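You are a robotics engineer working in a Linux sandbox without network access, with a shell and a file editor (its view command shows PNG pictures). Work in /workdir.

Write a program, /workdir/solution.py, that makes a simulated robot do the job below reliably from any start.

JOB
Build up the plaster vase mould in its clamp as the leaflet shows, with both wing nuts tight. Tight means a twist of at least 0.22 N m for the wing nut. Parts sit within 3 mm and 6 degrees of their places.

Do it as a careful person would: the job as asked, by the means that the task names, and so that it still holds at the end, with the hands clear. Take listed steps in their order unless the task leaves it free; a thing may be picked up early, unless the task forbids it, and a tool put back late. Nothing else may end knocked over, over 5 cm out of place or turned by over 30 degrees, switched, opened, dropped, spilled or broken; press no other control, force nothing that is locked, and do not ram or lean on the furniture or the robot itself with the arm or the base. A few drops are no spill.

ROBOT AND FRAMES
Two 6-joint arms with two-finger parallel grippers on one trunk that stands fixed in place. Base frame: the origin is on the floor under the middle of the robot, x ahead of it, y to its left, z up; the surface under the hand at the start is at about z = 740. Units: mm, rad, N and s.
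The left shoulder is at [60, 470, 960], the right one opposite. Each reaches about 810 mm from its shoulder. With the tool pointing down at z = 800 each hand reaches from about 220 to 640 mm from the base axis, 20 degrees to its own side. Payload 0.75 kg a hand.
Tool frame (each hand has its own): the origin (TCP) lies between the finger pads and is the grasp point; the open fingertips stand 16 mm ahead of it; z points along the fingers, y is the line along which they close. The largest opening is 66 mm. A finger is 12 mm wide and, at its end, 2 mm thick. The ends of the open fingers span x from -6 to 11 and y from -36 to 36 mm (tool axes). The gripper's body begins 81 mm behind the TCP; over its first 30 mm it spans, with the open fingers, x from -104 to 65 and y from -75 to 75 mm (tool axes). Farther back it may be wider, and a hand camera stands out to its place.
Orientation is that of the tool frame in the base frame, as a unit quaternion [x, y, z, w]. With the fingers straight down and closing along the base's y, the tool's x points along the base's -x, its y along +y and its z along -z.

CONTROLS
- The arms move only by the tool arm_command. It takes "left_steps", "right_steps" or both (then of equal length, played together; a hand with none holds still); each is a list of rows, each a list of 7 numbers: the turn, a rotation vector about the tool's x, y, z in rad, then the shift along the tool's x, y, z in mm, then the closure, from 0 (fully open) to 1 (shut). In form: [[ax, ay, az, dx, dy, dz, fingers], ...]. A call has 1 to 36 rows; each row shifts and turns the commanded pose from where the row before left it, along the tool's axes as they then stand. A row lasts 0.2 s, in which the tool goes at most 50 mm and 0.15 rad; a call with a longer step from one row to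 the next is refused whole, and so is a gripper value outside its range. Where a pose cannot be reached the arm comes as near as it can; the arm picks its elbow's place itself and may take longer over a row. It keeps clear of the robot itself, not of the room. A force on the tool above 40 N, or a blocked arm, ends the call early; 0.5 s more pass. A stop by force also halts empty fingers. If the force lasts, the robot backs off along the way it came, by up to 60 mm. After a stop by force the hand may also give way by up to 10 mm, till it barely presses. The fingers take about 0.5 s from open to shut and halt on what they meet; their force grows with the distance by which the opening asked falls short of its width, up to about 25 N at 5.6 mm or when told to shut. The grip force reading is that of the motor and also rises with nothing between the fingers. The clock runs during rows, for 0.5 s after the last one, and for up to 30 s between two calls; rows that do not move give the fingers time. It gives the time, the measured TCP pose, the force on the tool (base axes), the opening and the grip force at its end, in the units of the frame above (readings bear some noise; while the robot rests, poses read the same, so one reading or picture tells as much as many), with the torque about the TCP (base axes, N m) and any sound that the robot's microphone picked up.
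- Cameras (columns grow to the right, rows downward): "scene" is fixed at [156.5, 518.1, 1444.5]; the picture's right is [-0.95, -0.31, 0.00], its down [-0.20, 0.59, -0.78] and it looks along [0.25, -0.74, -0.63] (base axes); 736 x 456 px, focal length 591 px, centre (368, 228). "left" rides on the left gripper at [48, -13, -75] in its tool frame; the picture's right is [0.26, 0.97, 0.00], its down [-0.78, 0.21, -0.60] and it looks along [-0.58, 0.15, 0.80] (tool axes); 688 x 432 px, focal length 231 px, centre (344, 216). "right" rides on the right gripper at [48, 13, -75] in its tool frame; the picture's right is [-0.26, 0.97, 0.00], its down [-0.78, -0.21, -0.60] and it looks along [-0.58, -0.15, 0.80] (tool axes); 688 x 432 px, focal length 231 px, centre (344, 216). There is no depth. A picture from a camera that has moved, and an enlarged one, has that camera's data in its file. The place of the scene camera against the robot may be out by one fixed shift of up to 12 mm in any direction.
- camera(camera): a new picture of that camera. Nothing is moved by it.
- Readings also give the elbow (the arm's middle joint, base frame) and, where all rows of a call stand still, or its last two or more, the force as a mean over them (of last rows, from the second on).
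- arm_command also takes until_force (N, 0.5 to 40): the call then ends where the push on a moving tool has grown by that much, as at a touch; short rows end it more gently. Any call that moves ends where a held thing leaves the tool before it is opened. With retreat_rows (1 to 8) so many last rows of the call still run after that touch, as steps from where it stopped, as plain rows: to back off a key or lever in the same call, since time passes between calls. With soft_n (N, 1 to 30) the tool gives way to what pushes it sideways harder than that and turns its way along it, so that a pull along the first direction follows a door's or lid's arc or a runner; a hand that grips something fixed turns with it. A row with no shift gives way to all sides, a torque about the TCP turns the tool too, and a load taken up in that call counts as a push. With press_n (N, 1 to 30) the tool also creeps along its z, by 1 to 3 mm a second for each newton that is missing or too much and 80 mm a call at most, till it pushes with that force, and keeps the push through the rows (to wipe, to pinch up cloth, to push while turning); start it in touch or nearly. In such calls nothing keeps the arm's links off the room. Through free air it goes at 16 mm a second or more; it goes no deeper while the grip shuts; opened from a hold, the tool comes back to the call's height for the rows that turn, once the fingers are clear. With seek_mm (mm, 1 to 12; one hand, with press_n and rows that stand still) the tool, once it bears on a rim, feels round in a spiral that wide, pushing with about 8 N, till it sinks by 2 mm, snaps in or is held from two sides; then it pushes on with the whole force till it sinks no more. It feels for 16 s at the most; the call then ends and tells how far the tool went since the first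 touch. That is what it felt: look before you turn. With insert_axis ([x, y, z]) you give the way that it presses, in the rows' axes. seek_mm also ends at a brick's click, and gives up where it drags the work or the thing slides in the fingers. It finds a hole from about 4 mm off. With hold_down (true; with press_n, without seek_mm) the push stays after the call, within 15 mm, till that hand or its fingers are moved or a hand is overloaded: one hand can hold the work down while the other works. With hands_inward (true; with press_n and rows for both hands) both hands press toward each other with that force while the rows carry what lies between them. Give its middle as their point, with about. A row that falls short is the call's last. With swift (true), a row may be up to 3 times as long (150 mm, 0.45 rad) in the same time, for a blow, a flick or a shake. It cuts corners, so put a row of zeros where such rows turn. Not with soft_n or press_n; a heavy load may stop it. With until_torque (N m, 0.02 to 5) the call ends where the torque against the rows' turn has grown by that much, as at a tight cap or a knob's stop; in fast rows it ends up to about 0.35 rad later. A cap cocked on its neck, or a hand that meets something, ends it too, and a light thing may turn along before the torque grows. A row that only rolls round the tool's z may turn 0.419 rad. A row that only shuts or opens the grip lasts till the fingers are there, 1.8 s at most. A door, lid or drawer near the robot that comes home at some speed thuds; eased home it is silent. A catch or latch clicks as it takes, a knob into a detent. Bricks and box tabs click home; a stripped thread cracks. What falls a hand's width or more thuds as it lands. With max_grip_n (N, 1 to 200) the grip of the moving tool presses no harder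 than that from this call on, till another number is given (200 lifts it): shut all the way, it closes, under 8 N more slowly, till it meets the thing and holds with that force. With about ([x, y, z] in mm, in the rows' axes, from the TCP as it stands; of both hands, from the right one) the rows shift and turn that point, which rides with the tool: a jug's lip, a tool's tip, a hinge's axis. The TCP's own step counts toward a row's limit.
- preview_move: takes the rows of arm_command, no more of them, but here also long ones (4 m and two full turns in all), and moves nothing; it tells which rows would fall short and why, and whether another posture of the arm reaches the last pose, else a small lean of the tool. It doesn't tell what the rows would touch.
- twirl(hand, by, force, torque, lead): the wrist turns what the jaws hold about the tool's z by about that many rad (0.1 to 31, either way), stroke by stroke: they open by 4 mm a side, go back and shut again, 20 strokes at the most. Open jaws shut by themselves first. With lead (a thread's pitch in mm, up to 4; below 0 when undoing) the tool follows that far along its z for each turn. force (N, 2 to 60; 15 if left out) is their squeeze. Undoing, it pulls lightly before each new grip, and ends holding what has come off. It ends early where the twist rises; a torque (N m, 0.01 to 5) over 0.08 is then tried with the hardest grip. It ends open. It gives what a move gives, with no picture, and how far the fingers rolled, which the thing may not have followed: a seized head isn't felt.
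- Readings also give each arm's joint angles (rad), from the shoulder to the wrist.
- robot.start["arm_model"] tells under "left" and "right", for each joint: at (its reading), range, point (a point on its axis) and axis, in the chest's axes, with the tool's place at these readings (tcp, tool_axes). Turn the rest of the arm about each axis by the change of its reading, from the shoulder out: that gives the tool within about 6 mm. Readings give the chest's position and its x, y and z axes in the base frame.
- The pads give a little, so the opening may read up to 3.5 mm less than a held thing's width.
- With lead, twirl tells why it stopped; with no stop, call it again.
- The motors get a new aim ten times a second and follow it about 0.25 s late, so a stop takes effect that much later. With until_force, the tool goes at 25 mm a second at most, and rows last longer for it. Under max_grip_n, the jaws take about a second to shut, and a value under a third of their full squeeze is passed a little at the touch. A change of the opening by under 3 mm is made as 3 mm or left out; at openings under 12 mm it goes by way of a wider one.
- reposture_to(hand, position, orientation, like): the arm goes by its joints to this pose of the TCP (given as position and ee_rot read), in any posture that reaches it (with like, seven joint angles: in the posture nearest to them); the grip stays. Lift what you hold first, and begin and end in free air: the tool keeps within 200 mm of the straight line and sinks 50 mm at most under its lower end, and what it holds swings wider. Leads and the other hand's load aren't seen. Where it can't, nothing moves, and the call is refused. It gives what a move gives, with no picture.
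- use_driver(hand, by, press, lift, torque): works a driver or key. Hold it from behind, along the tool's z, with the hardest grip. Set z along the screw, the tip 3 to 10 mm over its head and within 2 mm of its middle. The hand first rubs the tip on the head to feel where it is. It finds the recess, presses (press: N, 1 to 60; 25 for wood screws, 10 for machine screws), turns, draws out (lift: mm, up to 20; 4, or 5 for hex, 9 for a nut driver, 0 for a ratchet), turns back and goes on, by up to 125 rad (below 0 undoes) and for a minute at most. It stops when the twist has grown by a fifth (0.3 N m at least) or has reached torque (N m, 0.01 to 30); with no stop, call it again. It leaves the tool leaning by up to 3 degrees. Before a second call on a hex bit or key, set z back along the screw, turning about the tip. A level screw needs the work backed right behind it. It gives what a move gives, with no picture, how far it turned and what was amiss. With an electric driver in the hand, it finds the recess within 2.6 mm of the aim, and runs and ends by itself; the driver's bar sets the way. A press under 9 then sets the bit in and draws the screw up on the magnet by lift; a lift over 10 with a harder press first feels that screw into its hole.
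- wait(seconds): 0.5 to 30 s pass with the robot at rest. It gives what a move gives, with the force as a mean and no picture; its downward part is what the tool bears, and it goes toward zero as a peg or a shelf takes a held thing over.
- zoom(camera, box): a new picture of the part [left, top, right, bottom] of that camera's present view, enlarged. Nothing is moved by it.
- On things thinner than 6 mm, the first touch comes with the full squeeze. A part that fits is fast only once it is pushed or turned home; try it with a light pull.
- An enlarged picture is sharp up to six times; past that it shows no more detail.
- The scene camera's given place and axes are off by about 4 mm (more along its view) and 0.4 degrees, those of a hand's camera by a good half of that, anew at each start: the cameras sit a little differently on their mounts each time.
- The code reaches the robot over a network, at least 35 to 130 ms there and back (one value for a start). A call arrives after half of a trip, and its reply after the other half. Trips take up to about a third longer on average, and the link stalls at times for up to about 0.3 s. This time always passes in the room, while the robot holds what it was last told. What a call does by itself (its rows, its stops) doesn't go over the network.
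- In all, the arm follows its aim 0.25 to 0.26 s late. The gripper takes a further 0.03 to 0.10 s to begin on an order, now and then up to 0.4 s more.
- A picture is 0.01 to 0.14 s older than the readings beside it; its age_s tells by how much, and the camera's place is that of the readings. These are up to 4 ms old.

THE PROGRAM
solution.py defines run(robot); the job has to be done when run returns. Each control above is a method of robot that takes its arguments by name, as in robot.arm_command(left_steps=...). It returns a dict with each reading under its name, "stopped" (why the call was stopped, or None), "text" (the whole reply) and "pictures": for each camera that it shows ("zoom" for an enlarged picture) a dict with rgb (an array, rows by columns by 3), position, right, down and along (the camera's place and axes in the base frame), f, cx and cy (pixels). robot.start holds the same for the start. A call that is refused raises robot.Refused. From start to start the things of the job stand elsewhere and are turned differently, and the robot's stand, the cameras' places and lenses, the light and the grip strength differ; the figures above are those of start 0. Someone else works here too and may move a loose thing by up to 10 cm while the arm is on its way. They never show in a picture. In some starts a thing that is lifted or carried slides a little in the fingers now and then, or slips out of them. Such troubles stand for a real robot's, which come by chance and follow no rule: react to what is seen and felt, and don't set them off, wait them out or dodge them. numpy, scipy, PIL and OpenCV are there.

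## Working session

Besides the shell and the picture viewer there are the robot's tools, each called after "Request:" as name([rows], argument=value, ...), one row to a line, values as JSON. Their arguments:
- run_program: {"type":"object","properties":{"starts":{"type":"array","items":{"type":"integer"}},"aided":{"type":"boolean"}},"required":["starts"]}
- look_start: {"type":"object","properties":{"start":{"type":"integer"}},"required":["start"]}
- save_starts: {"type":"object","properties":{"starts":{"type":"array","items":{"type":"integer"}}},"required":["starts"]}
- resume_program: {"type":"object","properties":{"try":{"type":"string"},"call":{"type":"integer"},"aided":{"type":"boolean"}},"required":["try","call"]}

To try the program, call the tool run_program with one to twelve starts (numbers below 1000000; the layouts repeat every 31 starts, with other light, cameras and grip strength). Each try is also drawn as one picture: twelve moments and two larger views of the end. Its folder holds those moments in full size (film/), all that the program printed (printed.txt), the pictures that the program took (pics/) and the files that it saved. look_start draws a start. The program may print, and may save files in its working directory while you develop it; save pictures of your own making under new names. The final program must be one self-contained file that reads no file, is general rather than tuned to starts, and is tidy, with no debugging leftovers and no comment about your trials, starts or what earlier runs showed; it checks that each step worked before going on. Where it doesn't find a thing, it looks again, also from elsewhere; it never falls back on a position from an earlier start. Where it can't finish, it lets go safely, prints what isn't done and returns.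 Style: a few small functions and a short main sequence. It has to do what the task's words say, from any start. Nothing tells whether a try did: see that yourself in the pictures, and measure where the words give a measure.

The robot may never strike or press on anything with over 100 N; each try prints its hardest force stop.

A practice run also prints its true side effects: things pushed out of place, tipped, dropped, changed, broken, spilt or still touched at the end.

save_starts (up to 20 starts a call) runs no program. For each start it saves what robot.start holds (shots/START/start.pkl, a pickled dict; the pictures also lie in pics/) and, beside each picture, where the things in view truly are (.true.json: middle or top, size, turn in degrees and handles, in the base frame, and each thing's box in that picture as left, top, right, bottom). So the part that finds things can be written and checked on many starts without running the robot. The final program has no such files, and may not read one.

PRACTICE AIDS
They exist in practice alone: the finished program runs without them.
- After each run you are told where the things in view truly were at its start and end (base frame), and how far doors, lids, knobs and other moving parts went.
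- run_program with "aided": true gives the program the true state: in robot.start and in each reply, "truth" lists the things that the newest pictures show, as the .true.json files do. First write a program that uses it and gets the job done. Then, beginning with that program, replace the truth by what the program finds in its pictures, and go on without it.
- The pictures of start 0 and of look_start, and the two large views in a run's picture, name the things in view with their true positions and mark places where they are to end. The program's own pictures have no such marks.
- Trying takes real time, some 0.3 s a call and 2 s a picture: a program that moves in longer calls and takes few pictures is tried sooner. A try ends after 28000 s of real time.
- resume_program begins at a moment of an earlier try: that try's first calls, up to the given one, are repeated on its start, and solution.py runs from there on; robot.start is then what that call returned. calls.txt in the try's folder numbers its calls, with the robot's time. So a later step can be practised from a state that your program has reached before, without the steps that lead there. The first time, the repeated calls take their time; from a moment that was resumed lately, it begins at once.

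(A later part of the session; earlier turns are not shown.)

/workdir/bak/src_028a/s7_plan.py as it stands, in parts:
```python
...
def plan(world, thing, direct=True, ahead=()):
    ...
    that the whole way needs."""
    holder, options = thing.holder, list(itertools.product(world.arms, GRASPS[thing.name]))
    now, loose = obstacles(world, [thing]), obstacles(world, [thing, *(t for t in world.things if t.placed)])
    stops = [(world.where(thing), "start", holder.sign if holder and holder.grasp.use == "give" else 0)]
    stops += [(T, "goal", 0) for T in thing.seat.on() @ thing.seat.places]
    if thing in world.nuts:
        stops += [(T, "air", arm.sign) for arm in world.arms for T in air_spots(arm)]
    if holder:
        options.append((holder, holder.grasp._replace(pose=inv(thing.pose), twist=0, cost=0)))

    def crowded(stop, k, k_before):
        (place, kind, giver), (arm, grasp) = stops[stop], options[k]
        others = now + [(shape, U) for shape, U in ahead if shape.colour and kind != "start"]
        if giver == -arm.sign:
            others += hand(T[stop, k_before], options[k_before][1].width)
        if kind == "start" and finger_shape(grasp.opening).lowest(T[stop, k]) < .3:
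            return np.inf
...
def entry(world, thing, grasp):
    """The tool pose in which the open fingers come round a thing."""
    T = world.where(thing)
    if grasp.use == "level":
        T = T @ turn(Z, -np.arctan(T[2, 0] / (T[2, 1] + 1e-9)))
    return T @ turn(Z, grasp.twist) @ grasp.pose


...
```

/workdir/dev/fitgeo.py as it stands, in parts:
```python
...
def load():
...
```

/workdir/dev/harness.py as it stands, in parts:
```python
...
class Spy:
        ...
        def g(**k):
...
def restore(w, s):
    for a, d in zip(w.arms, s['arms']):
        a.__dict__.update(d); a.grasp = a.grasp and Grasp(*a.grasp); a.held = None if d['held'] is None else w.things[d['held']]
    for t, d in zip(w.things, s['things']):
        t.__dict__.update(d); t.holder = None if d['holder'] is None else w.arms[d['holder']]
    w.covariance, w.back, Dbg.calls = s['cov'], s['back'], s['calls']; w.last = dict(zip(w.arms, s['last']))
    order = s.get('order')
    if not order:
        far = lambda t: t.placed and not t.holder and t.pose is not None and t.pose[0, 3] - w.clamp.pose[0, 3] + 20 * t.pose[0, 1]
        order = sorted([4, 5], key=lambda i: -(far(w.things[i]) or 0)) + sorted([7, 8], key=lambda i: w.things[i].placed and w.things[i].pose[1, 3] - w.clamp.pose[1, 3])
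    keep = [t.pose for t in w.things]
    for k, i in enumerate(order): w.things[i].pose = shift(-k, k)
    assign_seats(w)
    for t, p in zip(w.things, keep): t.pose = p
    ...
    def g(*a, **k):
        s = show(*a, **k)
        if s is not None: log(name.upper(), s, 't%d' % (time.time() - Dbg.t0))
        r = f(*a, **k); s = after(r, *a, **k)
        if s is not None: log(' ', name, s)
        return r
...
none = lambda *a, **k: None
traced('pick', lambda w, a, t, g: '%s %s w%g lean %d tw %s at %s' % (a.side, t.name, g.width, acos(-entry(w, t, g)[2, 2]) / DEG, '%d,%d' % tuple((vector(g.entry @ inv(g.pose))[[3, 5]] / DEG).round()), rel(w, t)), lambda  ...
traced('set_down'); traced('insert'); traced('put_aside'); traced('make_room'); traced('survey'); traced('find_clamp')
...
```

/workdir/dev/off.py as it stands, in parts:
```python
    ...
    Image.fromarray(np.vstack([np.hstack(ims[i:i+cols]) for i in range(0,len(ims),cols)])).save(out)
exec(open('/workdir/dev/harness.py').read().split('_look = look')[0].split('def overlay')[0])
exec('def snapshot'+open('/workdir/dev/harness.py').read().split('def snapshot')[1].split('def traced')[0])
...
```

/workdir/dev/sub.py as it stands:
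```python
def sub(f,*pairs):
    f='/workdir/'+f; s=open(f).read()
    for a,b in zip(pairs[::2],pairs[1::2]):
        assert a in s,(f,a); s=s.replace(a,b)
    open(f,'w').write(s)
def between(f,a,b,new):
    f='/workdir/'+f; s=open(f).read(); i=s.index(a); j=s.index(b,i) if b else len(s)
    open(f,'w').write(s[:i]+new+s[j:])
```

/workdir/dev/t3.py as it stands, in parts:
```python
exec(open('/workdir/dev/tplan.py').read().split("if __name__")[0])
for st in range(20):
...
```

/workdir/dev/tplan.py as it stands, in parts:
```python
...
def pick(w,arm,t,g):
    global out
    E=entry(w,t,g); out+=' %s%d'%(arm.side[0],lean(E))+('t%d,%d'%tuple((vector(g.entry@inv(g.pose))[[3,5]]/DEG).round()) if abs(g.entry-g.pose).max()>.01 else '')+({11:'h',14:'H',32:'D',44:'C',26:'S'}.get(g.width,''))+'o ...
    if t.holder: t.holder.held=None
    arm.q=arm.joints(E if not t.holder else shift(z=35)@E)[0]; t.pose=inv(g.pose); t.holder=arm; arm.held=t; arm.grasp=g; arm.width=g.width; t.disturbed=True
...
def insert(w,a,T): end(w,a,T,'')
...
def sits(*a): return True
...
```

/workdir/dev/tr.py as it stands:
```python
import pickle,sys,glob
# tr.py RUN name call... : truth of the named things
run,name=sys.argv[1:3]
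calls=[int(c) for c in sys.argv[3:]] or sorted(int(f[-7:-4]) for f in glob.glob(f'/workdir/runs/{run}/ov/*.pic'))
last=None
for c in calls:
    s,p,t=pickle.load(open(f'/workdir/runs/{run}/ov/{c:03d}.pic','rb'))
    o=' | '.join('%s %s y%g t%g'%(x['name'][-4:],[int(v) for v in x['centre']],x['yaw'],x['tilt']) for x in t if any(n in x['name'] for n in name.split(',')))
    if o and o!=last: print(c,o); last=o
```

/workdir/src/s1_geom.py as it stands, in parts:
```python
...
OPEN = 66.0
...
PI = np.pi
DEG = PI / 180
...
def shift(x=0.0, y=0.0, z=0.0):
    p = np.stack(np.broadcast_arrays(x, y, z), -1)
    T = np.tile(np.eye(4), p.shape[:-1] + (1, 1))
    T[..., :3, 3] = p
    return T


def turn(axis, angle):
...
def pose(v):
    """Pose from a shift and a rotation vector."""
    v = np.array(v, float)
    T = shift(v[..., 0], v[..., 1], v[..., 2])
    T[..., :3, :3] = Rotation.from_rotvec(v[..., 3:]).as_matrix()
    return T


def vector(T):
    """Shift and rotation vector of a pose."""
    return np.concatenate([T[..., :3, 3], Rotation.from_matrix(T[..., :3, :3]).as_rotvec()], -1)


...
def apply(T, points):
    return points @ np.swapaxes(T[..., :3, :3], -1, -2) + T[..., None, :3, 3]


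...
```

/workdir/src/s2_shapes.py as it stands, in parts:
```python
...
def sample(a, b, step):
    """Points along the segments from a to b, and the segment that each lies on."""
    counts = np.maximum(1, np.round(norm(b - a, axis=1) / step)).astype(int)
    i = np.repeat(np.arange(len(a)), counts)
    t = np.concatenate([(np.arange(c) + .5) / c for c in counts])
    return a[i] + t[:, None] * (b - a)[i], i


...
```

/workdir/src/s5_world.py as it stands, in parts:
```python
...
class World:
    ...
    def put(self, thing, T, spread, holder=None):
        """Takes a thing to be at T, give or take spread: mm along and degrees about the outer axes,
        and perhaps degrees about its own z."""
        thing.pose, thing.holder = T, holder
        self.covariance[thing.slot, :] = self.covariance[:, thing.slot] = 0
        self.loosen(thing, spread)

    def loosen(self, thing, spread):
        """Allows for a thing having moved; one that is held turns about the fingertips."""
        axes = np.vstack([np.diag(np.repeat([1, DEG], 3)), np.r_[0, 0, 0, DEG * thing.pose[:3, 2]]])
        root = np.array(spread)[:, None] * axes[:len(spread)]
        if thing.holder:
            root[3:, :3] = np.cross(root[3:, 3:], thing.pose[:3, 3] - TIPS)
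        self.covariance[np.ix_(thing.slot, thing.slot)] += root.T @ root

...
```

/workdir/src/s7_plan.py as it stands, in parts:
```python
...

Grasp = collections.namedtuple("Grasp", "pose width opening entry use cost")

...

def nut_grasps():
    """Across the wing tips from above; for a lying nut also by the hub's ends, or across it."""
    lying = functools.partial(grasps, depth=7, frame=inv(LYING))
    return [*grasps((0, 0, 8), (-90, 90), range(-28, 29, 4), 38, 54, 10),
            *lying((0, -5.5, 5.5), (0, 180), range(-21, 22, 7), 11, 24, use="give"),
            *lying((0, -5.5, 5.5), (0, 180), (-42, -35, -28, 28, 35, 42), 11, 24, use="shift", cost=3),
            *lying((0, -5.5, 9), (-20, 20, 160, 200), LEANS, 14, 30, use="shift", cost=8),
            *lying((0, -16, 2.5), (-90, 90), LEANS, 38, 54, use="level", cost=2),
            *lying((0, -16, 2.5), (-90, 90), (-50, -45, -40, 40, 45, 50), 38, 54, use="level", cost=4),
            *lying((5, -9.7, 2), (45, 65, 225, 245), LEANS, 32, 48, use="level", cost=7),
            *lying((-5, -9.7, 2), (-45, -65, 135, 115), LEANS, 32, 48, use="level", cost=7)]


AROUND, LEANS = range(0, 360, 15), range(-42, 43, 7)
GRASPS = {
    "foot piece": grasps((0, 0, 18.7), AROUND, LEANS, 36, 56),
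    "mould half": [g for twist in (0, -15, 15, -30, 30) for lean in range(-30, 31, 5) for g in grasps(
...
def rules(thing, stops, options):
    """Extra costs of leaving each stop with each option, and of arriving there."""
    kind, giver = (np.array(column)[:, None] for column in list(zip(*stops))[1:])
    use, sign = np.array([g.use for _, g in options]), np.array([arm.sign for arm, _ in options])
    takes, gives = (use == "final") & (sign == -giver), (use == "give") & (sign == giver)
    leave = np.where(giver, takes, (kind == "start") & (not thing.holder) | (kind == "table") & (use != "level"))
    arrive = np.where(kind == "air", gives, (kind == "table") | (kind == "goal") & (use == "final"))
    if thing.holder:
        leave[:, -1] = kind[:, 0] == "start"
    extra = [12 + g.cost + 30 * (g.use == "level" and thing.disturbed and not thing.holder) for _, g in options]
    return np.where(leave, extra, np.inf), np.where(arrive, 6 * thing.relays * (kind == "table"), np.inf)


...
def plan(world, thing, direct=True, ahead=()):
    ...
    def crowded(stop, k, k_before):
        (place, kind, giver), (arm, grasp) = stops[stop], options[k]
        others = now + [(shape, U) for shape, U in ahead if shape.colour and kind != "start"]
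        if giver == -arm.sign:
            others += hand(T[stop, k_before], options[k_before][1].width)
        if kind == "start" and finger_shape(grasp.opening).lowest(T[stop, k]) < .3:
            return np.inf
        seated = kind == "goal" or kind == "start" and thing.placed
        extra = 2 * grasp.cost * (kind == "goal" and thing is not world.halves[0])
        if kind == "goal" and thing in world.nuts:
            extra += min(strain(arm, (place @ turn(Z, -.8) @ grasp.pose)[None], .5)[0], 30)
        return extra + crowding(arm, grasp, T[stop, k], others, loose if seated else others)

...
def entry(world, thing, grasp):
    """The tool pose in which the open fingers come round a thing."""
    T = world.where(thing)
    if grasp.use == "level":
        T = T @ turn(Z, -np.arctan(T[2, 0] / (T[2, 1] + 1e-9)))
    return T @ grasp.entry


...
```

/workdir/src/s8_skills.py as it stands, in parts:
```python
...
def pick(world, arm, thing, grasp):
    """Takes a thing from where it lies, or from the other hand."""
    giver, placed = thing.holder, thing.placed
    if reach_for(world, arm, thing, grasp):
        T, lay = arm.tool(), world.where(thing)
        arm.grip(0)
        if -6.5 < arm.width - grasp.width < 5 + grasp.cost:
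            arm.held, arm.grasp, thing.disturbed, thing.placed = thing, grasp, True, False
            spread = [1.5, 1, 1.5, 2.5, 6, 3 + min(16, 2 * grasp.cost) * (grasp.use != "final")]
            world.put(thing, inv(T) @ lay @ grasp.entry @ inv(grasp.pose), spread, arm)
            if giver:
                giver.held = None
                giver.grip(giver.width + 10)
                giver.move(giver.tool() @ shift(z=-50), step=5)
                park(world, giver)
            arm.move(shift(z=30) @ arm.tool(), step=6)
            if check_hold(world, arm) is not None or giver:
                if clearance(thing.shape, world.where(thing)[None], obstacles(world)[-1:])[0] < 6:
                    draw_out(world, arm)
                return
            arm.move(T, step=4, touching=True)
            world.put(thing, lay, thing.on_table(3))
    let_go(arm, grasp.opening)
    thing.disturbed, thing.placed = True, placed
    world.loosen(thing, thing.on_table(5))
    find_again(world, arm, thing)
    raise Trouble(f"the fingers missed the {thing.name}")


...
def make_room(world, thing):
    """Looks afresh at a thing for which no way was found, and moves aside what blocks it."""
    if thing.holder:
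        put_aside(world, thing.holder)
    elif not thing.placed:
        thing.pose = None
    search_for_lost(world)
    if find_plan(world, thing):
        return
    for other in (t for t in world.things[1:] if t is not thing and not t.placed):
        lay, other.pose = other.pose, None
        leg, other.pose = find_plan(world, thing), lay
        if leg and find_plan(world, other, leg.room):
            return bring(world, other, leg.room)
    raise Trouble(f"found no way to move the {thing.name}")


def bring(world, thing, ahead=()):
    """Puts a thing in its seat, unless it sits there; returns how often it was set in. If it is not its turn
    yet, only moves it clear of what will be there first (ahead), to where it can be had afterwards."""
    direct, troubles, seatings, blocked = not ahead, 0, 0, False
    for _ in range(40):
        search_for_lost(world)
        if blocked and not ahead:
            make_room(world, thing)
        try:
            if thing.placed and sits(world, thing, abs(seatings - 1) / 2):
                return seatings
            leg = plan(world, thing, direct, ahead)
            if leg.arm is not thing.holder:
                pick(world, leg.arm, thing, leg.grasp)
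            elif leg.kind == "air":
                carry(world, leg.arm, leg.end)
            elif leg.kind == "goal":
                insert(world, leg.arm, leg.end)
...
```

```bash
cd /workdir && ls runs | tail -3 && grep -vE " look | travel |SAVED" runs/028_start10/log.txt | cut -c1-150 | head -90
```

```text
027_start47
027_start48
028_start10
 82 EXP 0 0 0 -18 hand side [ 0. -0.  1.] cam [ 1. -0. -0.]
 82 PICK left mould half w37 lean 0 tw 0,0 at [263.4  24.1  -0.3   0.1   0.   34.1] t219
 88   move  miss [ 2.4  0.3  1.7 -0.7 -0.6  0.3] F [ 1.  -0.7  3.3]
 90   move  miss [ 0.7  0.9  1.8  0.1 -0.6  0.1] F [ 1.5 -1.8  3.5]
 90   trim True [ 0.7  0.9  1.8  0.1 -0.6  0.1]
 91   move  miss [-1.6 -0.5  0.6 -0.1 -0.1 -0.2] F [ 1.9 -1.3  2.5]
 92   grip 0 -> 36.8 26.9N
 93   move  miss [ 2.8 -3.   6.4 -0.7 -0.8 -0.1] F [ 0.  -0.3 -7.9]
 94   check_hold 2.0 [267.3  25.7  23.3   1.1  -0.8  34.7]
 94   pick in hand vs plan [0.3 0.5 0.5 0.4 0.2 0.3]
 94 CARRY  t254
 96   check_hold 0.3 [216.6  73.9 195.7   0.1   0.3  62.5]
 96 SET_DOWN  t262
 96 CARRY  t262
 98   check_hold 0.2 [238.7  53.2  72.9  -0.3   0.3  34.6]
100   check_hold 0.1 [236.4  56.3  31.5   0.3   0.1  34.1]
101   move  miss [-0.9  0.3  0.7  0.2  0.2  0.1] F [ 1.  -1.2  0.9]
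101   trim True [-0.6  0.   0.7  0.2  0.2  0.1]
102   sink 8.3 [240.3  56.7   0.1   0.3  -0.6  33.9] F [-4.7  3.1  3. ]
103   grip 48.8 -> 48.7 0.0N
104   move  miss [-0.3 -1.7  0.1 -0.3 -0.2 -0.1] F [-0.4  0.8 -5.4]
105 EXP 24 0 0 -18 hand side [-0.4  0.   0.9] cam [ 0.9 -0.   0.4]
105 PICK left mould half w37 lean 24 tw 0,0 at [240.   56.6  -0.1   0.1  -0.1  34. ] t284
108   move  miss [-3.  -0.2 -4.3  0.3  0.8 -0.7] F [4.  0.4 5.1]
110   move  miss [-4.7 -2.  -3.9  0.   0.6 -0.9] F [4.8 2.7 6. ]
112   trim False [-2.8 -4.6 -0.  -1.   0.3 -1.4]
113   move  miss [-2.5 -2.4  1.3 -0.2  0.9 -1.9] F [14.2 -2.8 -1.7]
114   grip 0 -> 36.8 27.2N
115   move  miss [ 5.5 -3.9 10.2 -1.  -2.1  1.2] F [ 1.7  3.1 -8.8]
116   check_hold 4.7 [245.3  61.   20.2   2.9  -1.3  34.5]
116   pick in hand vs plan [-0.4  1.8  1.1  1.8 -0.3 -0.2]
116 CARRY  t308
118   check_hold 0.7 [215.9  77.3 202.    0.9  -0.1  60.7]
118 SET_DOWN  t317
118 CARRY  t317
120   check_hold 0.1 [237.3  54.2  70.2  -0.4  -0.1  34.7]
122   check_hold 0.4 [237.6  50.9  32.9  -0.5   0.6  34.9]
123   move  miss [-4.6 -3.7 -3.9  0.1  1.2 -1.3] F [0.8 5.2 5.8]
124   trim True [-2.1 -3.8 -2.2 -0.1  0.8 -2. ]
125   sink 11.3 [246.3  58.5   0.    0.   -1.2  36.9] F [1.5 4.5 4.2]
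126   grip 48.8 -> 48.7 0.1N
127   move  miss [ 4.7  1.6  7.5 -0.3 -1.3  1. ] F [-1.5  1.8 -4. ]
128 EXP 40 0 0 -18 hand side [-0.6  0.   0.8] cam [ 0.8 -0.   0.6]
128 PICK left mould half w37 lean 40 tw 0,0 at [244.5  58.1  -0.    0.1  -0.   37. ] t346
131   move  miss [0.3 1.4 0.3 0.3 0.1 0.7] F [-0.1 -1.4  2.3]
133   move  miss [ 1.4 -0.8 -0.4  0.2 -0.5  0.3] F [11.6 -7.6 -2.1]
133   trim True [ 1.4 -0.8 -0.4  0.2 -0.5  0.3]
134   move  miss [-0.3  0.8 -0.8 -0.  -0.3  0.1] F [ 7.1 -5.  -2.8]
135   grip 0 -> 36.8 27.1N
136   move  miss [ 1.1 -1.8  6.9 -0.4 -0.5  0.1] F [ 1.  -2.7 -8.5]
137   check_hold 0.7 [246.8  58.4  24.    0.2  -0.6  36.8]
137   pick in hand vs plan [ 0.6 -0.4 -0.1 -0.3  0.2 -0. ]
137 CARRY  t369
137 TROUBLE           ~~~~^^^^^^^^^^^^^^^^^^^^^^^^^^^^^^^^^^^^^^^^
  File "solution.py", line 1146, in ways
    raise Trouble(f"the {arm.side} arm does not reach")
<run_path>.Trouble: the left arm does not reach

137 SET_DOWN  t369
137 CARRY  t369
139   check_hold 0.1 [221.3  32.3 145.7  -4.6   5.6  34. ]
140 STOPPED arm_command stopped in row 7 (left hand): the force on the tool passed its limit at 40 N (the readings are from after the stop); the comma
142   move  miss [-0.6 -3.  -1.8  0.  -0.1 -0.5] F [-6.5 10.2  1.5]
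142   trim True [-0.8 -3.  -1.8  0.  -0.1 -0.5]
145   sink 10.8 [244.5  57.1   1.    0.3  -1.   34.9] F [-5.3  9.8  8.7]
146   grip 48.8 -> 48.7 0.1N
147   move  miss [ 3.8 -6.2 20.8 -2.4 -1.4 -0.7] F [ 10.6  -3.2 -16.3]
148 EXP 12 15 0 -18 hand side [-0.2  0.   1. ] cam [ 1.  -0.   0.2]
148 PICK left mould half w37 lean 12 tw 0,15 at [244.   56.9   0.2   0.1  -0.1  34.9] t407
151   move  miss [ 0.   3.6 -5.5  0.7  0.6  0.9] F [ 0.1 -0.8  3.2]
153   move  miss [-0.1  0.7 -3.8  0.1  0.1  0.4] F [ 1.4 -0.9  3.2]
154   trim True [ 0.9 -0.7  0.5 -0.1 -0.3  0.3]
155   move  miss [-0.8  0.6 -2.1 -0.1  0.   0.2] F [ 1.3 -1.2  2.6]
156   grip 0 -> 38.9 27.0N
157   move  miss [ 3.1 -3.4  5.5 -0.4 -0.8 -0.3] F [-0.4  0.3 -8. ]
159   check_hold 22.7 [243.3  52.7  23.9  -4.4   5.   36.3]
159   pick in hand vs plan [-12.3  -5.6  -2.3  -2.3   7.1 -13.5]
159 CARRY  t434
161   check_hold 5.5 [218.6  71.2 196.8  -2.6   2.2  63.3]
161 SET_DOWN  t441
161 CARRY  t441
163   check_hold 0.3 [236.9  55.8  72.1  -1.1   0.1  34.8]
165   check_hold 0.1 [238.4  54.2  32.2  -0.8   0.3  34.4]
166   move  miss [ 0.9  0.6 -0.9 -0.1  0.1 -0.3] F [ 1.5 -0.7  0.2]
166   trim True [ 0.8  0.8 -0.8 -0.1  0.1 -0.3]
167   sink 9.8 [240.   61.2  -0.2   1.   -0.7  34.4] F [-5.9  4.   4.1]
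168   grip 50.3 -> 50.5 0.0N
169   move  miss [ 0.8  0.1  1.4  0.1 -0.7 -0. ] F [-1.7 -0.7 -4. ]
170 EXP 12 -15 0 -18 hand side [-0.2  0.   1. ] cam [ 1.  -0.   0.2]
170 PICK left mould half w37 lean 11 tw 0,-15 at [239.3  60.1   0.1   0.   -0.   34.6] t463
```

```bash
cd /workdir && grep -E "EXP|grip 0|check_hold|in hand|TROUBLE|STOPPED" runs/028_start10/log.txt | awk '$1>=170' | cut -c1-150 | head -60
```

```text
170 EXP 12 -15 0 -18 hand side [-0.2  0.   1. ] cam [ 1.  -0.   0.2]
178   grip 0 -> 38.3 26.9N
180   check_hold 10.6 [242.3  51.1  24.4  -3.6   0.6  25.8]
180   pick in hand vs plan [ 0.5 -4.2  0.1 -3.9  1.9  5.6]
182   check_hold 1.9 [220.6  74.5 195.7   0.6   0.6  62.2]
184   check_hold 1.7 [235.2  54.5  73.   -0.8   1.3  34.1]
186   check_hold 6.2 [231.5  53.5  30.2  -0.3   5.3  32.7]
188 STOPPED arm_command stopped in row 2 (left hand): the force on the tool passed its limit at 41 N (the readings are from after the stop); the comma
188 TROUBLE ath>.Trouble: the left arm was stopped: stopped in row 2 (left hand): the force on the tool passed its limit at 41 N (the readings are fro
190   check_hold 0.7 [238.5  59.9  64.1   0.2  -0.1  35.6]
192   check_hold 0.2 [236.2  52.9  34.9  -0.5   0.6  34.4]
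200 EXP 12 30 0 -18 hand side [-0.2  0.   1. ] cam [ 1.  -0.   0.2]
207   grip 0 -> 38.6 26.7N
210   check_hold 26.5 [244.   65.6  22.9   0.4  -0.5  44.7]
210   pick in hand vs plan [ -9.8  -6.2   0.1   0.3  -0.1 -21.1]
212   check_hold 0.7 [219.2  77.2 198.9  -0.   -0.3  62.9]
214   check_hold 0.6 [238.8  54.3  75.4  -0.7   0.2  34.7]
216   check_hold 0.2 [237.9  54.   32.9  -0.1   0.1  34.2]
223 EXP 24 -30 0 -18 hand side [-0.4  0.   0.9] cam [ 0.9 -0.   0.4]
230   grip 0 -> 38.0 26.8N
232   check_hold 7.8 [232.9  52.1  22.7   2.2   5.9   8.2]
232   pick in hand vs plan [-3.6  2.1 -0.9  1.6  6.1  2.9]
232 TROUBLE           ~~~~^^^^^^^^^^^^^^^^^^^^^^^^^^^^^^^^^^^^^^^^
234   check_hold 0.2 [237.1  58.3 111.7  -0.1  -0.1  35.5]
236   check_hold 0.3 [230.4  44.3  54.8  -1.5   3.4  33.6]
237 STOPPED arm_command stopped in row 4 (left hand): the force on the tool passed its limit at 47 N (the readings are from after the stop); the comma
```

```bash
cd /workdir && awk '$1>=176 && $1<=236' runs/027_start14/log.txt | grep -vE " look | travel |SAVED|CARRY" | cut -c1-170; python3 dev/tr.py 027_start14 half | awk '$1>=180 && $1<=330' | cut -c1-120 | tail -32
```

```text
176   check_hold 0.2 [  0.3  -2.6  50.9  -0.5   0.1 180. ]
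179   sink 13.0 [  -3.7    1.6   37.6   -1.1    1.7 -179.8] F [-8.6 -8.2 -1.7]
180   check_hold 2.6 [ -1.4   1.4  37.6  -1.6  -1.8 179.9]
181   move touch miss [ 1.   1.1  1.4  0.3 -0.1 -0.1] F [-7.7 -7.8 -3.7]
186   trim True [ 0.2 -0.4  1.4 -0.1 -0.2 -0.1]
189   sink 3.1 [   0.1    0.6   36.8    0.3    0.5 -179.6] F [-8.1 -7.4 -1.1]
190   check_hold 0.6 [   0.3    0.6   36.5    0.9    0.5 -179.7]
190 LEAVE_IN_PLACE [   0.3    0.6   36.5    0.9    0.5 -179.7] t725
191   grip 37.4 -> 37.4 0.0N
192   move  miss [ 0.8  0.4 -2.  -0.2  0.1 -0.4] F [ 0.9  0.7 -3.8]
192   leave_in_place fo[ 0.3  0.9 18.1 -0.1 -0.   0. ] mo[   0.3    0.6   36.5    0.9    0.5 -179.7]
194   inspect mould half [   0.3    0.7   36.     0.2   -0.4 -179.8] [0.1 0.  0.3 0.2] s0.87
194   sits mould half True [0.1 0.  0.3 0.2]
194 BRING mould half t738
194   plan left goal final w29 lean 30 t738
194 PICK left mould half w29 lean 29 tw -14 at [181.4  -1.6   0.1  -0.2  -0.1 -24.4] t738
200   move  miss [ 1.7  0.   3.9 -0.4 -0.2 -0.1] F [ 2.5 -2.5  1.8]
202   move  miss [-0.2 -0.1 -1.2  0.2 -0.2  0.1] F [ 2.1 -1.2  2.3]
202   trim True [-0.2 -0.1 -1.2  0.2 -0.2  0.1]
203   move  miss [ 0.4  1.6 -0.   0.3 -0.1  0. ] F [2.7 0.4 2.8]
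204   grip 0 -> 31.9 33.2N
205   move  miss [ 4.4 -3.1 10.9 -1.  -0.9  0.1] F [-0.9  1.  -6.8]
207   check_hold 14.8 [182.9   2.8  20.6   0.8  -1.  -26.4]
207   pick in hand vs plan [ 0.2  0.1  0.4 -0.1 -0.3 12.8]
207   plan left goal final w29 lean 30 t770
207 INSERT  t770
209   check_hold 0.8 [ 50.8  54.7 257.9   0.4   0.1  -0.3]
211   check_hold 0.2 [-1.6 18.5 68.9  0.3  0.4 -0.1]
212   move  miss [ 0.1 -1.2  1.6 -0.4 -0.1  0.3] F [-6.6  5.6 -1. ]
213   check_hold 0.1 [ 0.3  4.1 54.6 -0.1 -0.1 -0.3]
214   move  miss [-0.5  0.4  1.3  0.   0.1  0.1] F [ 10.8 -13.9  -2.8]
214   trim True [-0.5  0.4  1.3  0.   0.1  0.1]
215   check_hold 0.2 [-0.6  3.3 49.  -0.3  0.2 -0.2]
218   sink 10.9 [ 0.9  5.9 39.4  0.6 -0.2  0. ] F [-7.   7.7  3.1]
219   check_hold 0.1 [ 0.7  5.9 39.2  0.6 -0.1  0. ]
220   move touch miss [ 0.7 -0.2 -0.9 -0.  -0.4 -0.1] F [-13.   14.   -1.9]
223   trim True [-0.2  0.1 -0.3 -0.1  0.3  0.3]
226   sink 4.7 [-0.3 -0.1 38.4 -0.1 -0.1 -0.2] F [ 3.1 -4.4  6.9]
227   check_hold 0.4 [-0.   0.  38.6 -0.1 -0.3 -0.1]
227 LEAVE_IN_PLACE [-0.   0.  38.6 -0.1 -0.3 -0.1] t817
228   grip 43.8 -> 43.4 0.0N
229   move  miss [-0.  -0.   6.6 -0.1 -0.5 -0.2] F [ 1.1 -2.  -3.3]
229   leave_in_place fo[ 0.3  1.  18.1 -0.1 -0.   0. ] mo[-0.   0.  38.6 -0.1 -0.3 -0.1] mo[   0.3   -0.8   36.1    0.1   -0.5 -179.8]
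231   inspect mould half [ 0.1  0.4 35.9 -0.2 -0.   0.7] [0.7 0.1 0.2 0.7] s0.96
231   sits mould half True [0.7 0.1 0.2 0.7]
231 BRING mould half t832
233   inspect mould half [  1.   -2.1  36.   -0.    0.1 179.4] [3.2 0.  0.1 0.6] s1.00
235   inspect mould half [  1.3  -2.4  36.2  -0.1   0.1 179.5] [3.3 0.2 0.1 0.5] s0.98
235   sits mould half False [3.3 0.2 0.1 0.5]
235   plan right goal final w29 lean 4 t844
235 PICK right mould half w29 lean 5 tw 0 at [  1.3  -2.4  36.2  -0.1   0.1 179.5] t844
180 half [458, -82, 817] y-90 t2 | half [425, 109, 780] y66 t0
190 half [458, -80, 816] y-90 t1 | half [425, 109, 780] y66 t0
194 half [457, -80, 816] y-90 t0 | half [425, 109, 780] y66 t0
206 half [457, -80, 816] y-90 t0 | half [421, 110, 800] y63 t1
207 half [457, -80, 816] y-90 t0 | half [422, 110, 800] y63 t1
209 half [457, -80, 816] y-90 t0 | half [368, -29, 1037] y90 t0
211 half [457, -80, 816] y-90 t0 | half [404, -81, 849] y90 t1
213 half [457, -80, 816] y-90 t0 | half [418, -80, 834] y90 t1
215 half [457, -80, 816] y-90 t0 | half [419, -80, 829] y90 t1
219 half [457, -80, 816] y-90 t0 | half [417, -79, 819] y90 t0
227 half [459, -80, 816] y-90 t0 | half [422, -80, 818] y90 t1
231 half [462, -80, 816] y-91 t0 | half [423, -80, 816] y90 t0
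247 half [458, -81, 834] y-92 t1 | half [421, -80, 816] y88 t0
249 half [462, -77, 934] y-90 t3 | half [420, -80, 816] y88 t0
251 half [463, -78, 852] y-90 t4 | half [420, -80, 816] y88 t0
253 half [460, -77, 838] y-90 t3 | half [420, -80, 816] y89 t0
261 half [458, -77, 833] y-90 t3 | half [418, -80, 816] y90 t0
265 half [459, -76, 828] y-90 t3 | half [418, -80, 816] y90 t0
268 half [460, -75, 839] y-90 t3 | half [418, -80, 816] y90 t0
275 half [459, -78, 831] y-91 t3 | half [418, -80, 816] y90 t0
279 half [459, -77, 828] y-91 t3 | half [418, -80, 816] y90 t0
282 half [464, -76, 840] y-90 t4 | half [418, -80, 816] y89 t0
288 half [462, -77, 832] y-90 t3 | half [418, -80, 816] y89 t0
292 half [461, -78, 828] y-90 t3 | half [418, -80, 816] y89 t0
295 half [459, -75, 840] y-90 t3 | half [418, -79, 816] y89 t0
297 half [458, -77, 831] y-90 t3 | half [418, -79, 816] y90 t0
301 half [458, -78, 828] y-90 t3 | half [417, -79, 816] y90 t0
304 half [462, -78, 840] y-90 t3 | half [417, -79, 816] y90 t0
310 half [461, -80, 830] y-90 t3 | half [417, -79, 816] y90 t0
313 half [460, -82, 818] y-90 t3 | half [417, -79, 816] y90 t0
318 half [457, -79, 817] y-90 t1 | half [417, -79, 816] y90 t0
322 half [457, -80, 816] y-90 t0 | half [417, -79, 816] y90 t0
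```

```bash
cd /workdir && cp bak/src_028a/s7_plan.py bak/src_028a/s8_skills.py src/ && python3 - <<'E'
import sys; sys.path.insert(0,'dev')
from sub import *
between('src/s7_plan.py','Grasp = coll','def nut_grasps','''Grasp = collections.namedtuple("Grasp", "pose width opening use cost")


def grasps(point, yaws, leans, width, opening, depth=5, use="final", cost=0, frame=np.eye(4)):
    """Grasps whose fingertips go down to a point, with the lowest depth mm of their pads centred on it.
    The fingers close across the heading yaw and lean along it. use is "final" if the grasp may put the
    thing in its place, "wide" if it may while no part stands beside that, "give" if it leaves room for
    the other hand, "level" if it suits only a thing that has not rolled, else "shift"."""
    outline = np.array([[-16.1, 0, -24], [-1.7, 0, 16.44], [8, 0, 16.44], [16.1, 0, -24]])
    found = []
    for lean in turn(Y, PI - np.array(leans) * DEG):
        x, _, z = apply(lean, sample(outline[:-1], outline[1:], .5)[0]).T
        x = x[z < z.min() + depth]
        tips = shift(-(x.min() + x.max()) / 2, 0, -z.min()) @ lean
        poses = frame @ shift(*point) @ turn(Z, np.array(yaws) * DEG) @ tips
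        found += [Grasp(T, width, opening, use, cost) for T in poses]
    return found


def half_grasps():
    """By the flat faces beside the neck, if need be askew; or, to stand against the other half, with a
    finger in the neck, where the half would turn to follow fingers that lean much."""
    leans = range(-48, 49, 6)
    found = grasps((-18, 18.6, 52), (0, 180), leans, 37, 52, 16, "wide")
    for yaw, opening, cost in ((15, 60, 8), (30, OPEN, 12)):
        found += grasps((-18, 18.6, 55), (yaw, -yaw, 180 + yaw, 180 - yaw), leans, 39, opening, 16, "shift", cost)
    for lean in (-14, -10, -5, 0, 5, 10, 14):
        found += grasps((0, 22, 64.5), (0, 180), [lean], 27, 41, 9, cost=2 + (lean / 9) ** 4)
    return found


''')
between('src/s7_plan.py','    "foot piece": grasps','    "band"','''    "foot piece": grasps((0, 0, 17.4), AROUND, LEANS, 36, 56),
    "mould half": half_grasps(),
''')
sub('src/s7_plan.py','pose=inv(thing.pose), twist=0, cost=0','pose=inv(thing.pose), cost=0',
'return T @ turn(Z, grasp.twist) @ grasp.pose','return T @ grasp.pose',
'''(kind == "goal") & (use == "final"))''','''(kind == "goal") & np.isin(use, ["final", "wide"]))''',
'''        seated = kind == "goal" or kind == "start" and thing.placed
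        extra = 2 * grasp.cost * (kind == "goal" and thing is not world.halves[0])
''','''        seated = grasp.use == "final" and (kind == "goal" or kind == "start" and thing.placed)
        extra = 2 * grasp.cost * (kind == "goal")
''')
sub('src/s8_skills.py','''            spread = [1.5, 1, 1.5, 2.5, 6, 3 + min(16, 2 * grasp.cost) * (grasp.use != "final")]
            world.put(thing, inv(T) @ lay @ turn(Z, grasp.twist), spread, arm)
''','''            world.put(thing, inv(T) @ lay, [1.5, 1, 1.5, 2.5, 6, 3], arm)
            world.loosen(thing, [0] * 6 + [min(16, 2 * grasp.cost) * (grasp.use != "final")], T[2, :3])
''',
'''    for other in (t for t in world.things[1:] if t is not thing and not t.placed):
''','''    loose = [t for t in world.things[1:] if t is not thing and not t.placed]
    for other in loose + world.halves[1:] * (thing is world.halves[0]):
''',
'if thing.placed and sits(','if thing.placed and not ahead and sits(')
sub('src/s5_world.py','''    def loosen(self, thing, spread):
        """Allows for a thing having moved; one that is held turns about the fingertips."""
        axes = np.vstack([np.diag(np.repeat([1, DEG], 3)), np.r_[0, 0, 0, DEG * thing.pose[:3, 2]]])
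''','''    def loosen(self, thing, spread, axis=None):
        """Allows for a thing having moved; one that is held turns about the fingertips. axis stands in for its z."""
        axes = np.vstack([np.diag(np.repeat([1, DEG], 3)), np.r_[0, 0, 0, thing.pose[:3, 2] if axis is None else axis] * DEG])
''')
sub('dev/harness.py',"'%d,%d' % tuple((vector(g.entry @ inv(g.pose))[[3, 5]] / DEG).round())","g.use",
"a.grasp = a.grasp and Grasp(*a.grasp)","a.grasp = a.grasp and Grasp(*a.grasp[:3], *a.grasp[-2:])")
sub('dev/tplan.py',"('t%d,%d'%tuple((vector(g.entry@inv(g.pose))[[3,5]]/DEG).round()) if abs(g.entry-g.pose).max()>.01 else '')","''",
"44:'C',26:'S'}.get(g.width,'')","37:'F',27:'N',39:'S%d'%g.cost}.get(g.width,'')")
E
sed -n 20,34p src/s7_plan.py >/dev/null; grep -n "lying(" src/s7_plan.py | head -3
awk '$1>=21 && $1<=72' runs/027_start14/log.txt | grep -vE " look | travel |SAVED|CARRY| move | trim " | cut -c1-150; python3 dev/tr.py 027_start14 nut | head -5;  awk '$1>=19 && $1<=21' runs/027_start47/log.txt | grep -E "locate w|plan"
```

```text
39:            *lying((0, -5.5, 5.5), (0, 180), range(-21, 22, 7), 11, 24, use="give"),
40:            *lying((0, -5.5, 5.5), (0, 180), (-42, -35, -28, 28, 35, 42), 11, 24, use="shift", cost=3),
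41:            *lying((0, -5.5, 9), (-20, 20, 160, 200), LEANS, 14, 30, use="shift", cost=8),
 21   search bar 0.83
 21   locate bar True [ 12.4 134.2   0.    0.   -0.  163.7]
 21   search band 0.62
 21   locate band True [-197.8  160.7    0.     0.    -0.    93.7]
 21   search foot piece 0.62
 21   locate foot piece True [-195.4  -37.4    0.     0.     0.  -109.5]
 21   search mould half 0.43
 21   locate mould half True [181.8  -1.4  -0.    0.    0.  -24.2]
 21   search mould half 0.45
 21   locate mould half True [294.6 -40.4  -0.    0.   -0.   90.7]
 21   search collar 0.66
 21   locate collar True [ 188.8  114.4    0.     0.     0.  -143.1]
 21   search wing nut 0.52
 21   locate wing nut True [154.6 -67.6   8.4  83.   41.3  41.3]
 21   search wing nut 0.46
 21   locate wing nut True [  -8.1 -113.2    8.4   89.3   13.2   13.2]
 21   plan right table level w38 lean 21 t147
 21 BRING wing nut t147
 21   plan right table level w38 lean 21 t150
 21 PICK right wing nut w38 lean 21 tw 0 at [  -8.1 -113.2    8.4   89.3   13.2   13.2] t150
 31   grip 0 -> 37.4 33.1N
 32 STOPPED arm_command stopped in row 7 (right hand): the held thing left the tool; the commanded pose is now the measured one
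 33   grip 66 -> 66.0 0.0N
 34 TROUBLE the right arm was stopped: stopped in row 7 (right hand): the held thing left the tool; the commanded pose is now the measured one
 34 SURVEY  t207
 52   search wing nut 0.44
 52   locate wing nut True [  -7.5 -123.2   13.3  123.5   16.4    8.7]
 52   plan left table shift w14 lean 14 t285
 52 BRING wing nut t285
 52   plan left table shift w14 lean 14 t290
 52 PICK left wing nut w14 lean 13 tw 0 at [154.2 -67.3   8.6  83.1  40.7  40.8] t290
 60   grip 0 -> 12.0 33.5N
 62   check_hold 9.9 [152.3 -66.8  33.8  84.7  55.8  50.4]
 62   pick in hand vs plan [ 0.1 -0.1 -1.9  6.3 13.1 -0.1]
 62   plan left table shift w14 lean 16 t334
 62 SET_DOWN  t334
 64   check_hold 1.2 [146.4 156.1 120.3  27.5 111.6 106.7]
 66   check_hold 0.8 [144.1 156.8  41.2  25.4 111.5 106.2]
 68   follow [149.5 160.3   7.   28.4 109.7 111.4] F [-0.4  0.7  1.3]
 68   sink 11.0 [149.5 160.3   7.   28.4 109.7 111.4] F [-0.4  0.7  1.3]
 69   grip 24 -> 24.0 0.2N
 71   search wing nut 0.45
 71   locate wing nut True [150.7 164.6   8.5  16.1 103.8  91.5]
 71 BRING foot piece t370
 71   plan right goal final w36 lean 0 t371
 71 PICK right foot piece w36 lean 0 tw 0 at [-195.6  -37.7   -0.    -0.1    0.  -109.6] t371
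3  nut [562, -86, 748] y104 t90 |  nut [514, 82, 748] y144 t90
36  nut [573, -85, 747] y108 t123 |  nut [514, 82, 748] y144 t90
62  nut [573, -85, 747] y108 t123 |  nut [512, 83, 775] y150 t84
64  nut [573, -85, 747] y108 t123 |  nut [274, 73, 863] y-130 t78
66  nut [573, -85, 747] y108 t123 |  nut [273, 71, 784] y-129 t78
 20   locate wing nut True [ -73.8 -114.7    8.4   89.    15.7   15.7]
 20   locate wing nut True [-35.2 104.8   8.5  74.9  59.7  59.7]
 20   plan right table final w36 lean 6 t170
```

```bash
cd /workdir && export OMP_NUM_THREADS=1 OPENBLAS_NUM_THREADS=1 && (python3 dev/tplan.py 17 10 3 8 12 18 15 1 5 6 > /tmp/a.txt 2>&1 & python3 dev/tplan.py 0 2 4 7 9 11 13 14 16 19 > /tmp/b.txt 2>&1; wait) ; cat /tmp/a.txt /tmp/b.txt
```

```text
Still running in the background as job /tmp/bash_jobs.1000/979be3e57482 (pid 9070).
```

```bash
cd /workdir && python3 - <<'E'
import pickle
L=pickle.load(open('dev/lay.pkl','rb'))
for st in range(20):
    c,T=L[st]; print(st,c,[(t['name'][:6],[int(t['centre'][0]-c[0]),int(t['centre'][1]-c[1]),int(t['centre'][2])],t['yaw'],t['size'] if st==0 else '') for t in T if 'leaflet' in t['name'] or 'post' in t['name']])
E
```

```text
0 [ 440. -130.] [('drille', [55, 380, 838], -90.0, [30.0, 30.0, 178.0]), ('mould ', [255, -57, 873], -91.0, [420.0, 193.0, 265.0])]
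1 [490. -80.] [('drille', [55, 380, 838], -90.0, '')]
2 [440. -30.] [('drille', [55, 380, 838], -90.0, ''), ('mould ', [288, -54, 873], -86.0, '')]
3 [490. -80.] [('drille', [55, 380, 838], -90.0, ''), ('mould ', [232, -50, 873], -90.0, '')]
4 [440. -30.] [('drille', [55, 380, 838], -90.0, '')]
5 [440. -30.] [('drille', [55, 380, 838], -90.0, '')]
6 [490. -80.] [('drille', [55, 380, 838], -90.0, '')]
7 [490.  70.] [('drille', [55, 380, 838], -90.0, ''), ('carton', [271, 390, 873], 90.0, '')]
8 [490. -80.] [('drille', [55, 380, 838], -90.0, '')]
9 [440.  20.] [('drille', [55, 380, 838], -90.0, ''), ('mould ', [258, -47, 873], -90.0, ''), ('carton', [271, 390, 873], 90.0, '')]
10 [490.  20.] [('drille', [55, 380, 838], -90.0, '')]
11 [440. -30.] [('drille', [55, 380, 838], -90.0, ''), ('mould ', [249, -55, 873], -90.0, ''), ('carton', [271, 390, 873], 90.0, '')]
12 [490. -80.] [('drille', [55, 380, 838], -90.0, '')]
13 [440. -30.] [('drille', [55, 380, 838], -90.0, '')]
14 [440. -80.] [('drille', [55, 380, 838], -90.0, ''), ('mould ', [276, -57, 873], -88.0, '')]
15 [490.  20.] [('drille', [55, 380, 838], -90.0, ''), ('mould ', [249, -55, 873], -90.0, '')]
16 [440.  70.] [('drille', [55, 380, 838], -90.0, '')]
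17 [ 540. -130.] [('drille', [55, 380, 838], -90.0, '')]
18 [ 440. -130.] [('drille', [55, 380, 838], -90.0, '')]
19 [490.  20.] [('drille', [55, 380, 838], -90.0, '')]
```

```bash
cat /tmp/a.txt /tmp/b.txt | cut -c1-260; cd /workdir; python3 - <<'E'
import pickle,glob,os
seen={}
for d in sorted(glob.glob('runs/02[47]*')):
    st=int(d.split('start')[1])%31
    if st in seen: continue
    c=pickle.load(open('dev/lay.pkl','rb'))[st][0]
    for f in sorted(glob.glob(d+'/ov/*.pic'))[:12]:
        T=pickle.load(open(f,'rb'))[2]
        l=[t for t in T if t['name']=='mould leaflet']
        if l: seen[st]=(int(l[0]['centre'][0]-c[0]),int(l[0]['centre'][1]-c[1]),l[0]['yaw'],l[0]['size'],l[0]['tilt']); break
for k in sorted(seen): print(k,seen[k])
E
```

```text
17 163 |fo r7/7|mo l12F/12T r30F/30T r0F/0T r18F/18|mo !found no way FAIL found no way to move the mould half 103
10 141 |fo r42/42|mo l12F/12T l18F/18|mo l14N/14|ba r20/20|co l21/21|ba l28/28|wi l14D/14L l0h/45A r33/12 sr14|wi l42/48T l12/12 sl8 sr14 54
3 136 |fo r7/7|mo l18F/18T r24F/24T r18F/18|mo l0F/0T r24F/24T r5N/5|ba r10/10|co l42/42|ba r16/16|wi l0h/45A r33/12 sr2|wi r42/48T l28/28 sl22 sr2 39
8 143 |*wi r14h/14L|fo r7/7|mo l36F/36T r30F/30T r18F/18|mo r10N/10|ba r10/10|co r14/14|ba r16/16|wi r42/48T r4/4 sr2|wi r0h/45A l33/12T l28/28 sl22 sr2 74
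12 151 |*wi r14/14L|*wi r21H/21L|fo r0/0|mo l18F/18T r18F/18|mo r24F/24T r5N/5|ba r10/10|co r28/28|ba r20/20|wi l0h/45A r33/12 sr2|wi l0h/45A r33/12T r28/28 sl22 sr2 78
18 152 |*co r14/14T|fo r7/7|mo l18S12/18T r30F/30T r0F/0|mo l0F/0T r5N/5|ba r10/10|co r7/7|ba r0/0|wi r0h/0L l0h/45A r33/12 sr0|wi l0h/45A r37/8 sr8 sr0 34
15 136 |fo r7/7T r35/35|mo l0F/0T l18F/18|mo l14N/14|ba r25/25|co l21/21|ba l24/24|wi r42/48T r16/16 sr14|wi l42/48T l12/12 sl8 sr14 23
1 136 |*wi r21H/21L|fo r7/7|mo l30F/30T r18F/18|mo l6F/6T r42F/42T r5N/5|ba r10/10|co r21/21|ba r16/16|wi l21h/45A r34/12 sr2|wi l0h/45A r33/12T r28/28 sl22 sr2 63
5 146 |*co l14/14T|*wi l35D/35L|fo r7/7|mo l18F/18|mo l14N/14|ba r10/10|co l21/21|ba r16/16|wi l0h/45A r33/12 sr2|wi l7h/7L r0h/45A l37/8 sl8 sr2 74
6 153 |*wi r28H/28L|*wi l35D/35L|fo r7/7|mo l12F/12T r36F/36T r18F/18|mo r5N/5|ba r10/10|co l42/42|ba r16/16|wi l0h/45A r33/12 sr2|wi l0h/45A r33/12T r28/28 sl22 sr2 55
0 148 |*wi r21h/21L|fo r0/0|mo l6F/6T r18F/18|mo l24S12/24T r5N/5|ba r10/10|co r14/14|ba r0/0|wi l0h/45A r33/12 sr0|wi l7h/45A r37/8 sr8 sr0 29
2 172 |*wi r42D/42L|fo r7/7|mo l0F/0T l18F/18|mo l14N/14|ba r10/10|co l21/21|ba r16/16|wi l7h/48A r34/12 sr2|wi l21h/21L r0h/45A l37/8 sl8 sr2 36
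4 136 |fo r0/0|mo l12F/12T l18F/18|mo l14N/14|ba r10/10|co l21/21|ba r12/12|wi l21h/45A r34/12 sr2|wi l45/45T l12/12 sl8 sr2 26
7 145 |fo !found no way|*ba l0/0T r21/21T l7/7|mo l6F/6|mo l5N/5|ba r10/10T l10/10|co l14/14|ba l16/16|wi l7h/45A r33/12T r28/28 sr22|wi l50/40T l4/4 sl4 sr22 111
9 136 |fo r42/42|mo l12F/12|mo l0N/0|ba r10/10|co l14/14|ba l16/16|wi l21h/45A r34/12 sr8|wi l7h/7L r0h/45A l37/8 sl2 sr8 27
11 136 |fo r0/0|mo r18F/18T r18F/18|mo l14N/14|ba r10/10|co l21/21|ba r12/12|wi r7h/45A l37/8T r0/0 sr2|wi l42/48T l12/12 sl8 sr2 49
13 176 |*wi r21h/21L|fo r0/0|mo l36S12/36T l18F/18|mo l14N/14|ba r10/10|co l21/21|ba r16/16|wi r0h/0L l0h/45A r33/12 sr2|wi r0h/45A l37/8 sl8 sr2 28
14 142 |*wi r21/21L|*wi l14D/14L|fo r0/0|mo l6F/6T r18F/18T r6F/6|mo l0F/0T r18F/18T r0N/0|ba r10/10|co r21/21|ba r16/16|wi l0h/45A r33/12 sr0|wi r0h/45A l29/16 sl16 sr0 39
16 146 |*wi l35D/35L|fo r7/7T r42/42|mo l6F/6|mo l0N/0|ba r35/35|co l7/7|ba l8/8|wi l0h/45A r29/16 sr14|wi r21h/45A l41/4 sl0 sr14 33
19 136 |fo r7/7T r35/35|mo l0S12/0T l18F/18|mo l14N/14|ba l20/20|co l21/21|ba l28/28|wi r42/48T r16/16 sr14|wi r0h/45A l37/8 sl8 sr14 29
0 (255, -57, -91.0, [420.0, 193.0, 265.0], 0)
1 (254, -55, -93.0, [420.0, 193.0, 265.0], 0)
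2 (288, -54, -86.0, [420.0, 193.0, 265.0], 0)
3 (232, -50, -90.0, [420.0, 193.0, 265.0], 0)
5 (273, -53, -89.0, [420.0, 193.0, 265.0], 0)
6 (274, -50, -90.0, [420.0, 193.0, 265.0], 0)
7 (291, -61, -91.0, [420.0, 193.0, 265.0], 0)
8 (283, -57, -93.0, [420.0, 193.0, 265.0], 0)
9 (258, -47, -90.0, [420.0, 193.0, 265.0], 0)
10 (253, -59, -93.0, [420.0, 193.0, 265.0], 0)
11 (249, -55, -90.0, [420.0, 193.0, 265.0], 0)
12 (277, -56, -91.0, [420.0, 193.0, 265.0], 0)
14 (276, -57, -88.0, [420.0, 193.0, 265.0], 0)
15 (249, -55, -90.0, [420.0, 193.0, 265.0], 0)
16 (257, -61, -89.0, [420.0, 193.0, 265.0], 0)
17 (277, -61, -92.0, [420.0, 193.0, 265.0], 0)
18 (264, -61, -90.0, [420.0, 193.0, 265.0], 0)
```

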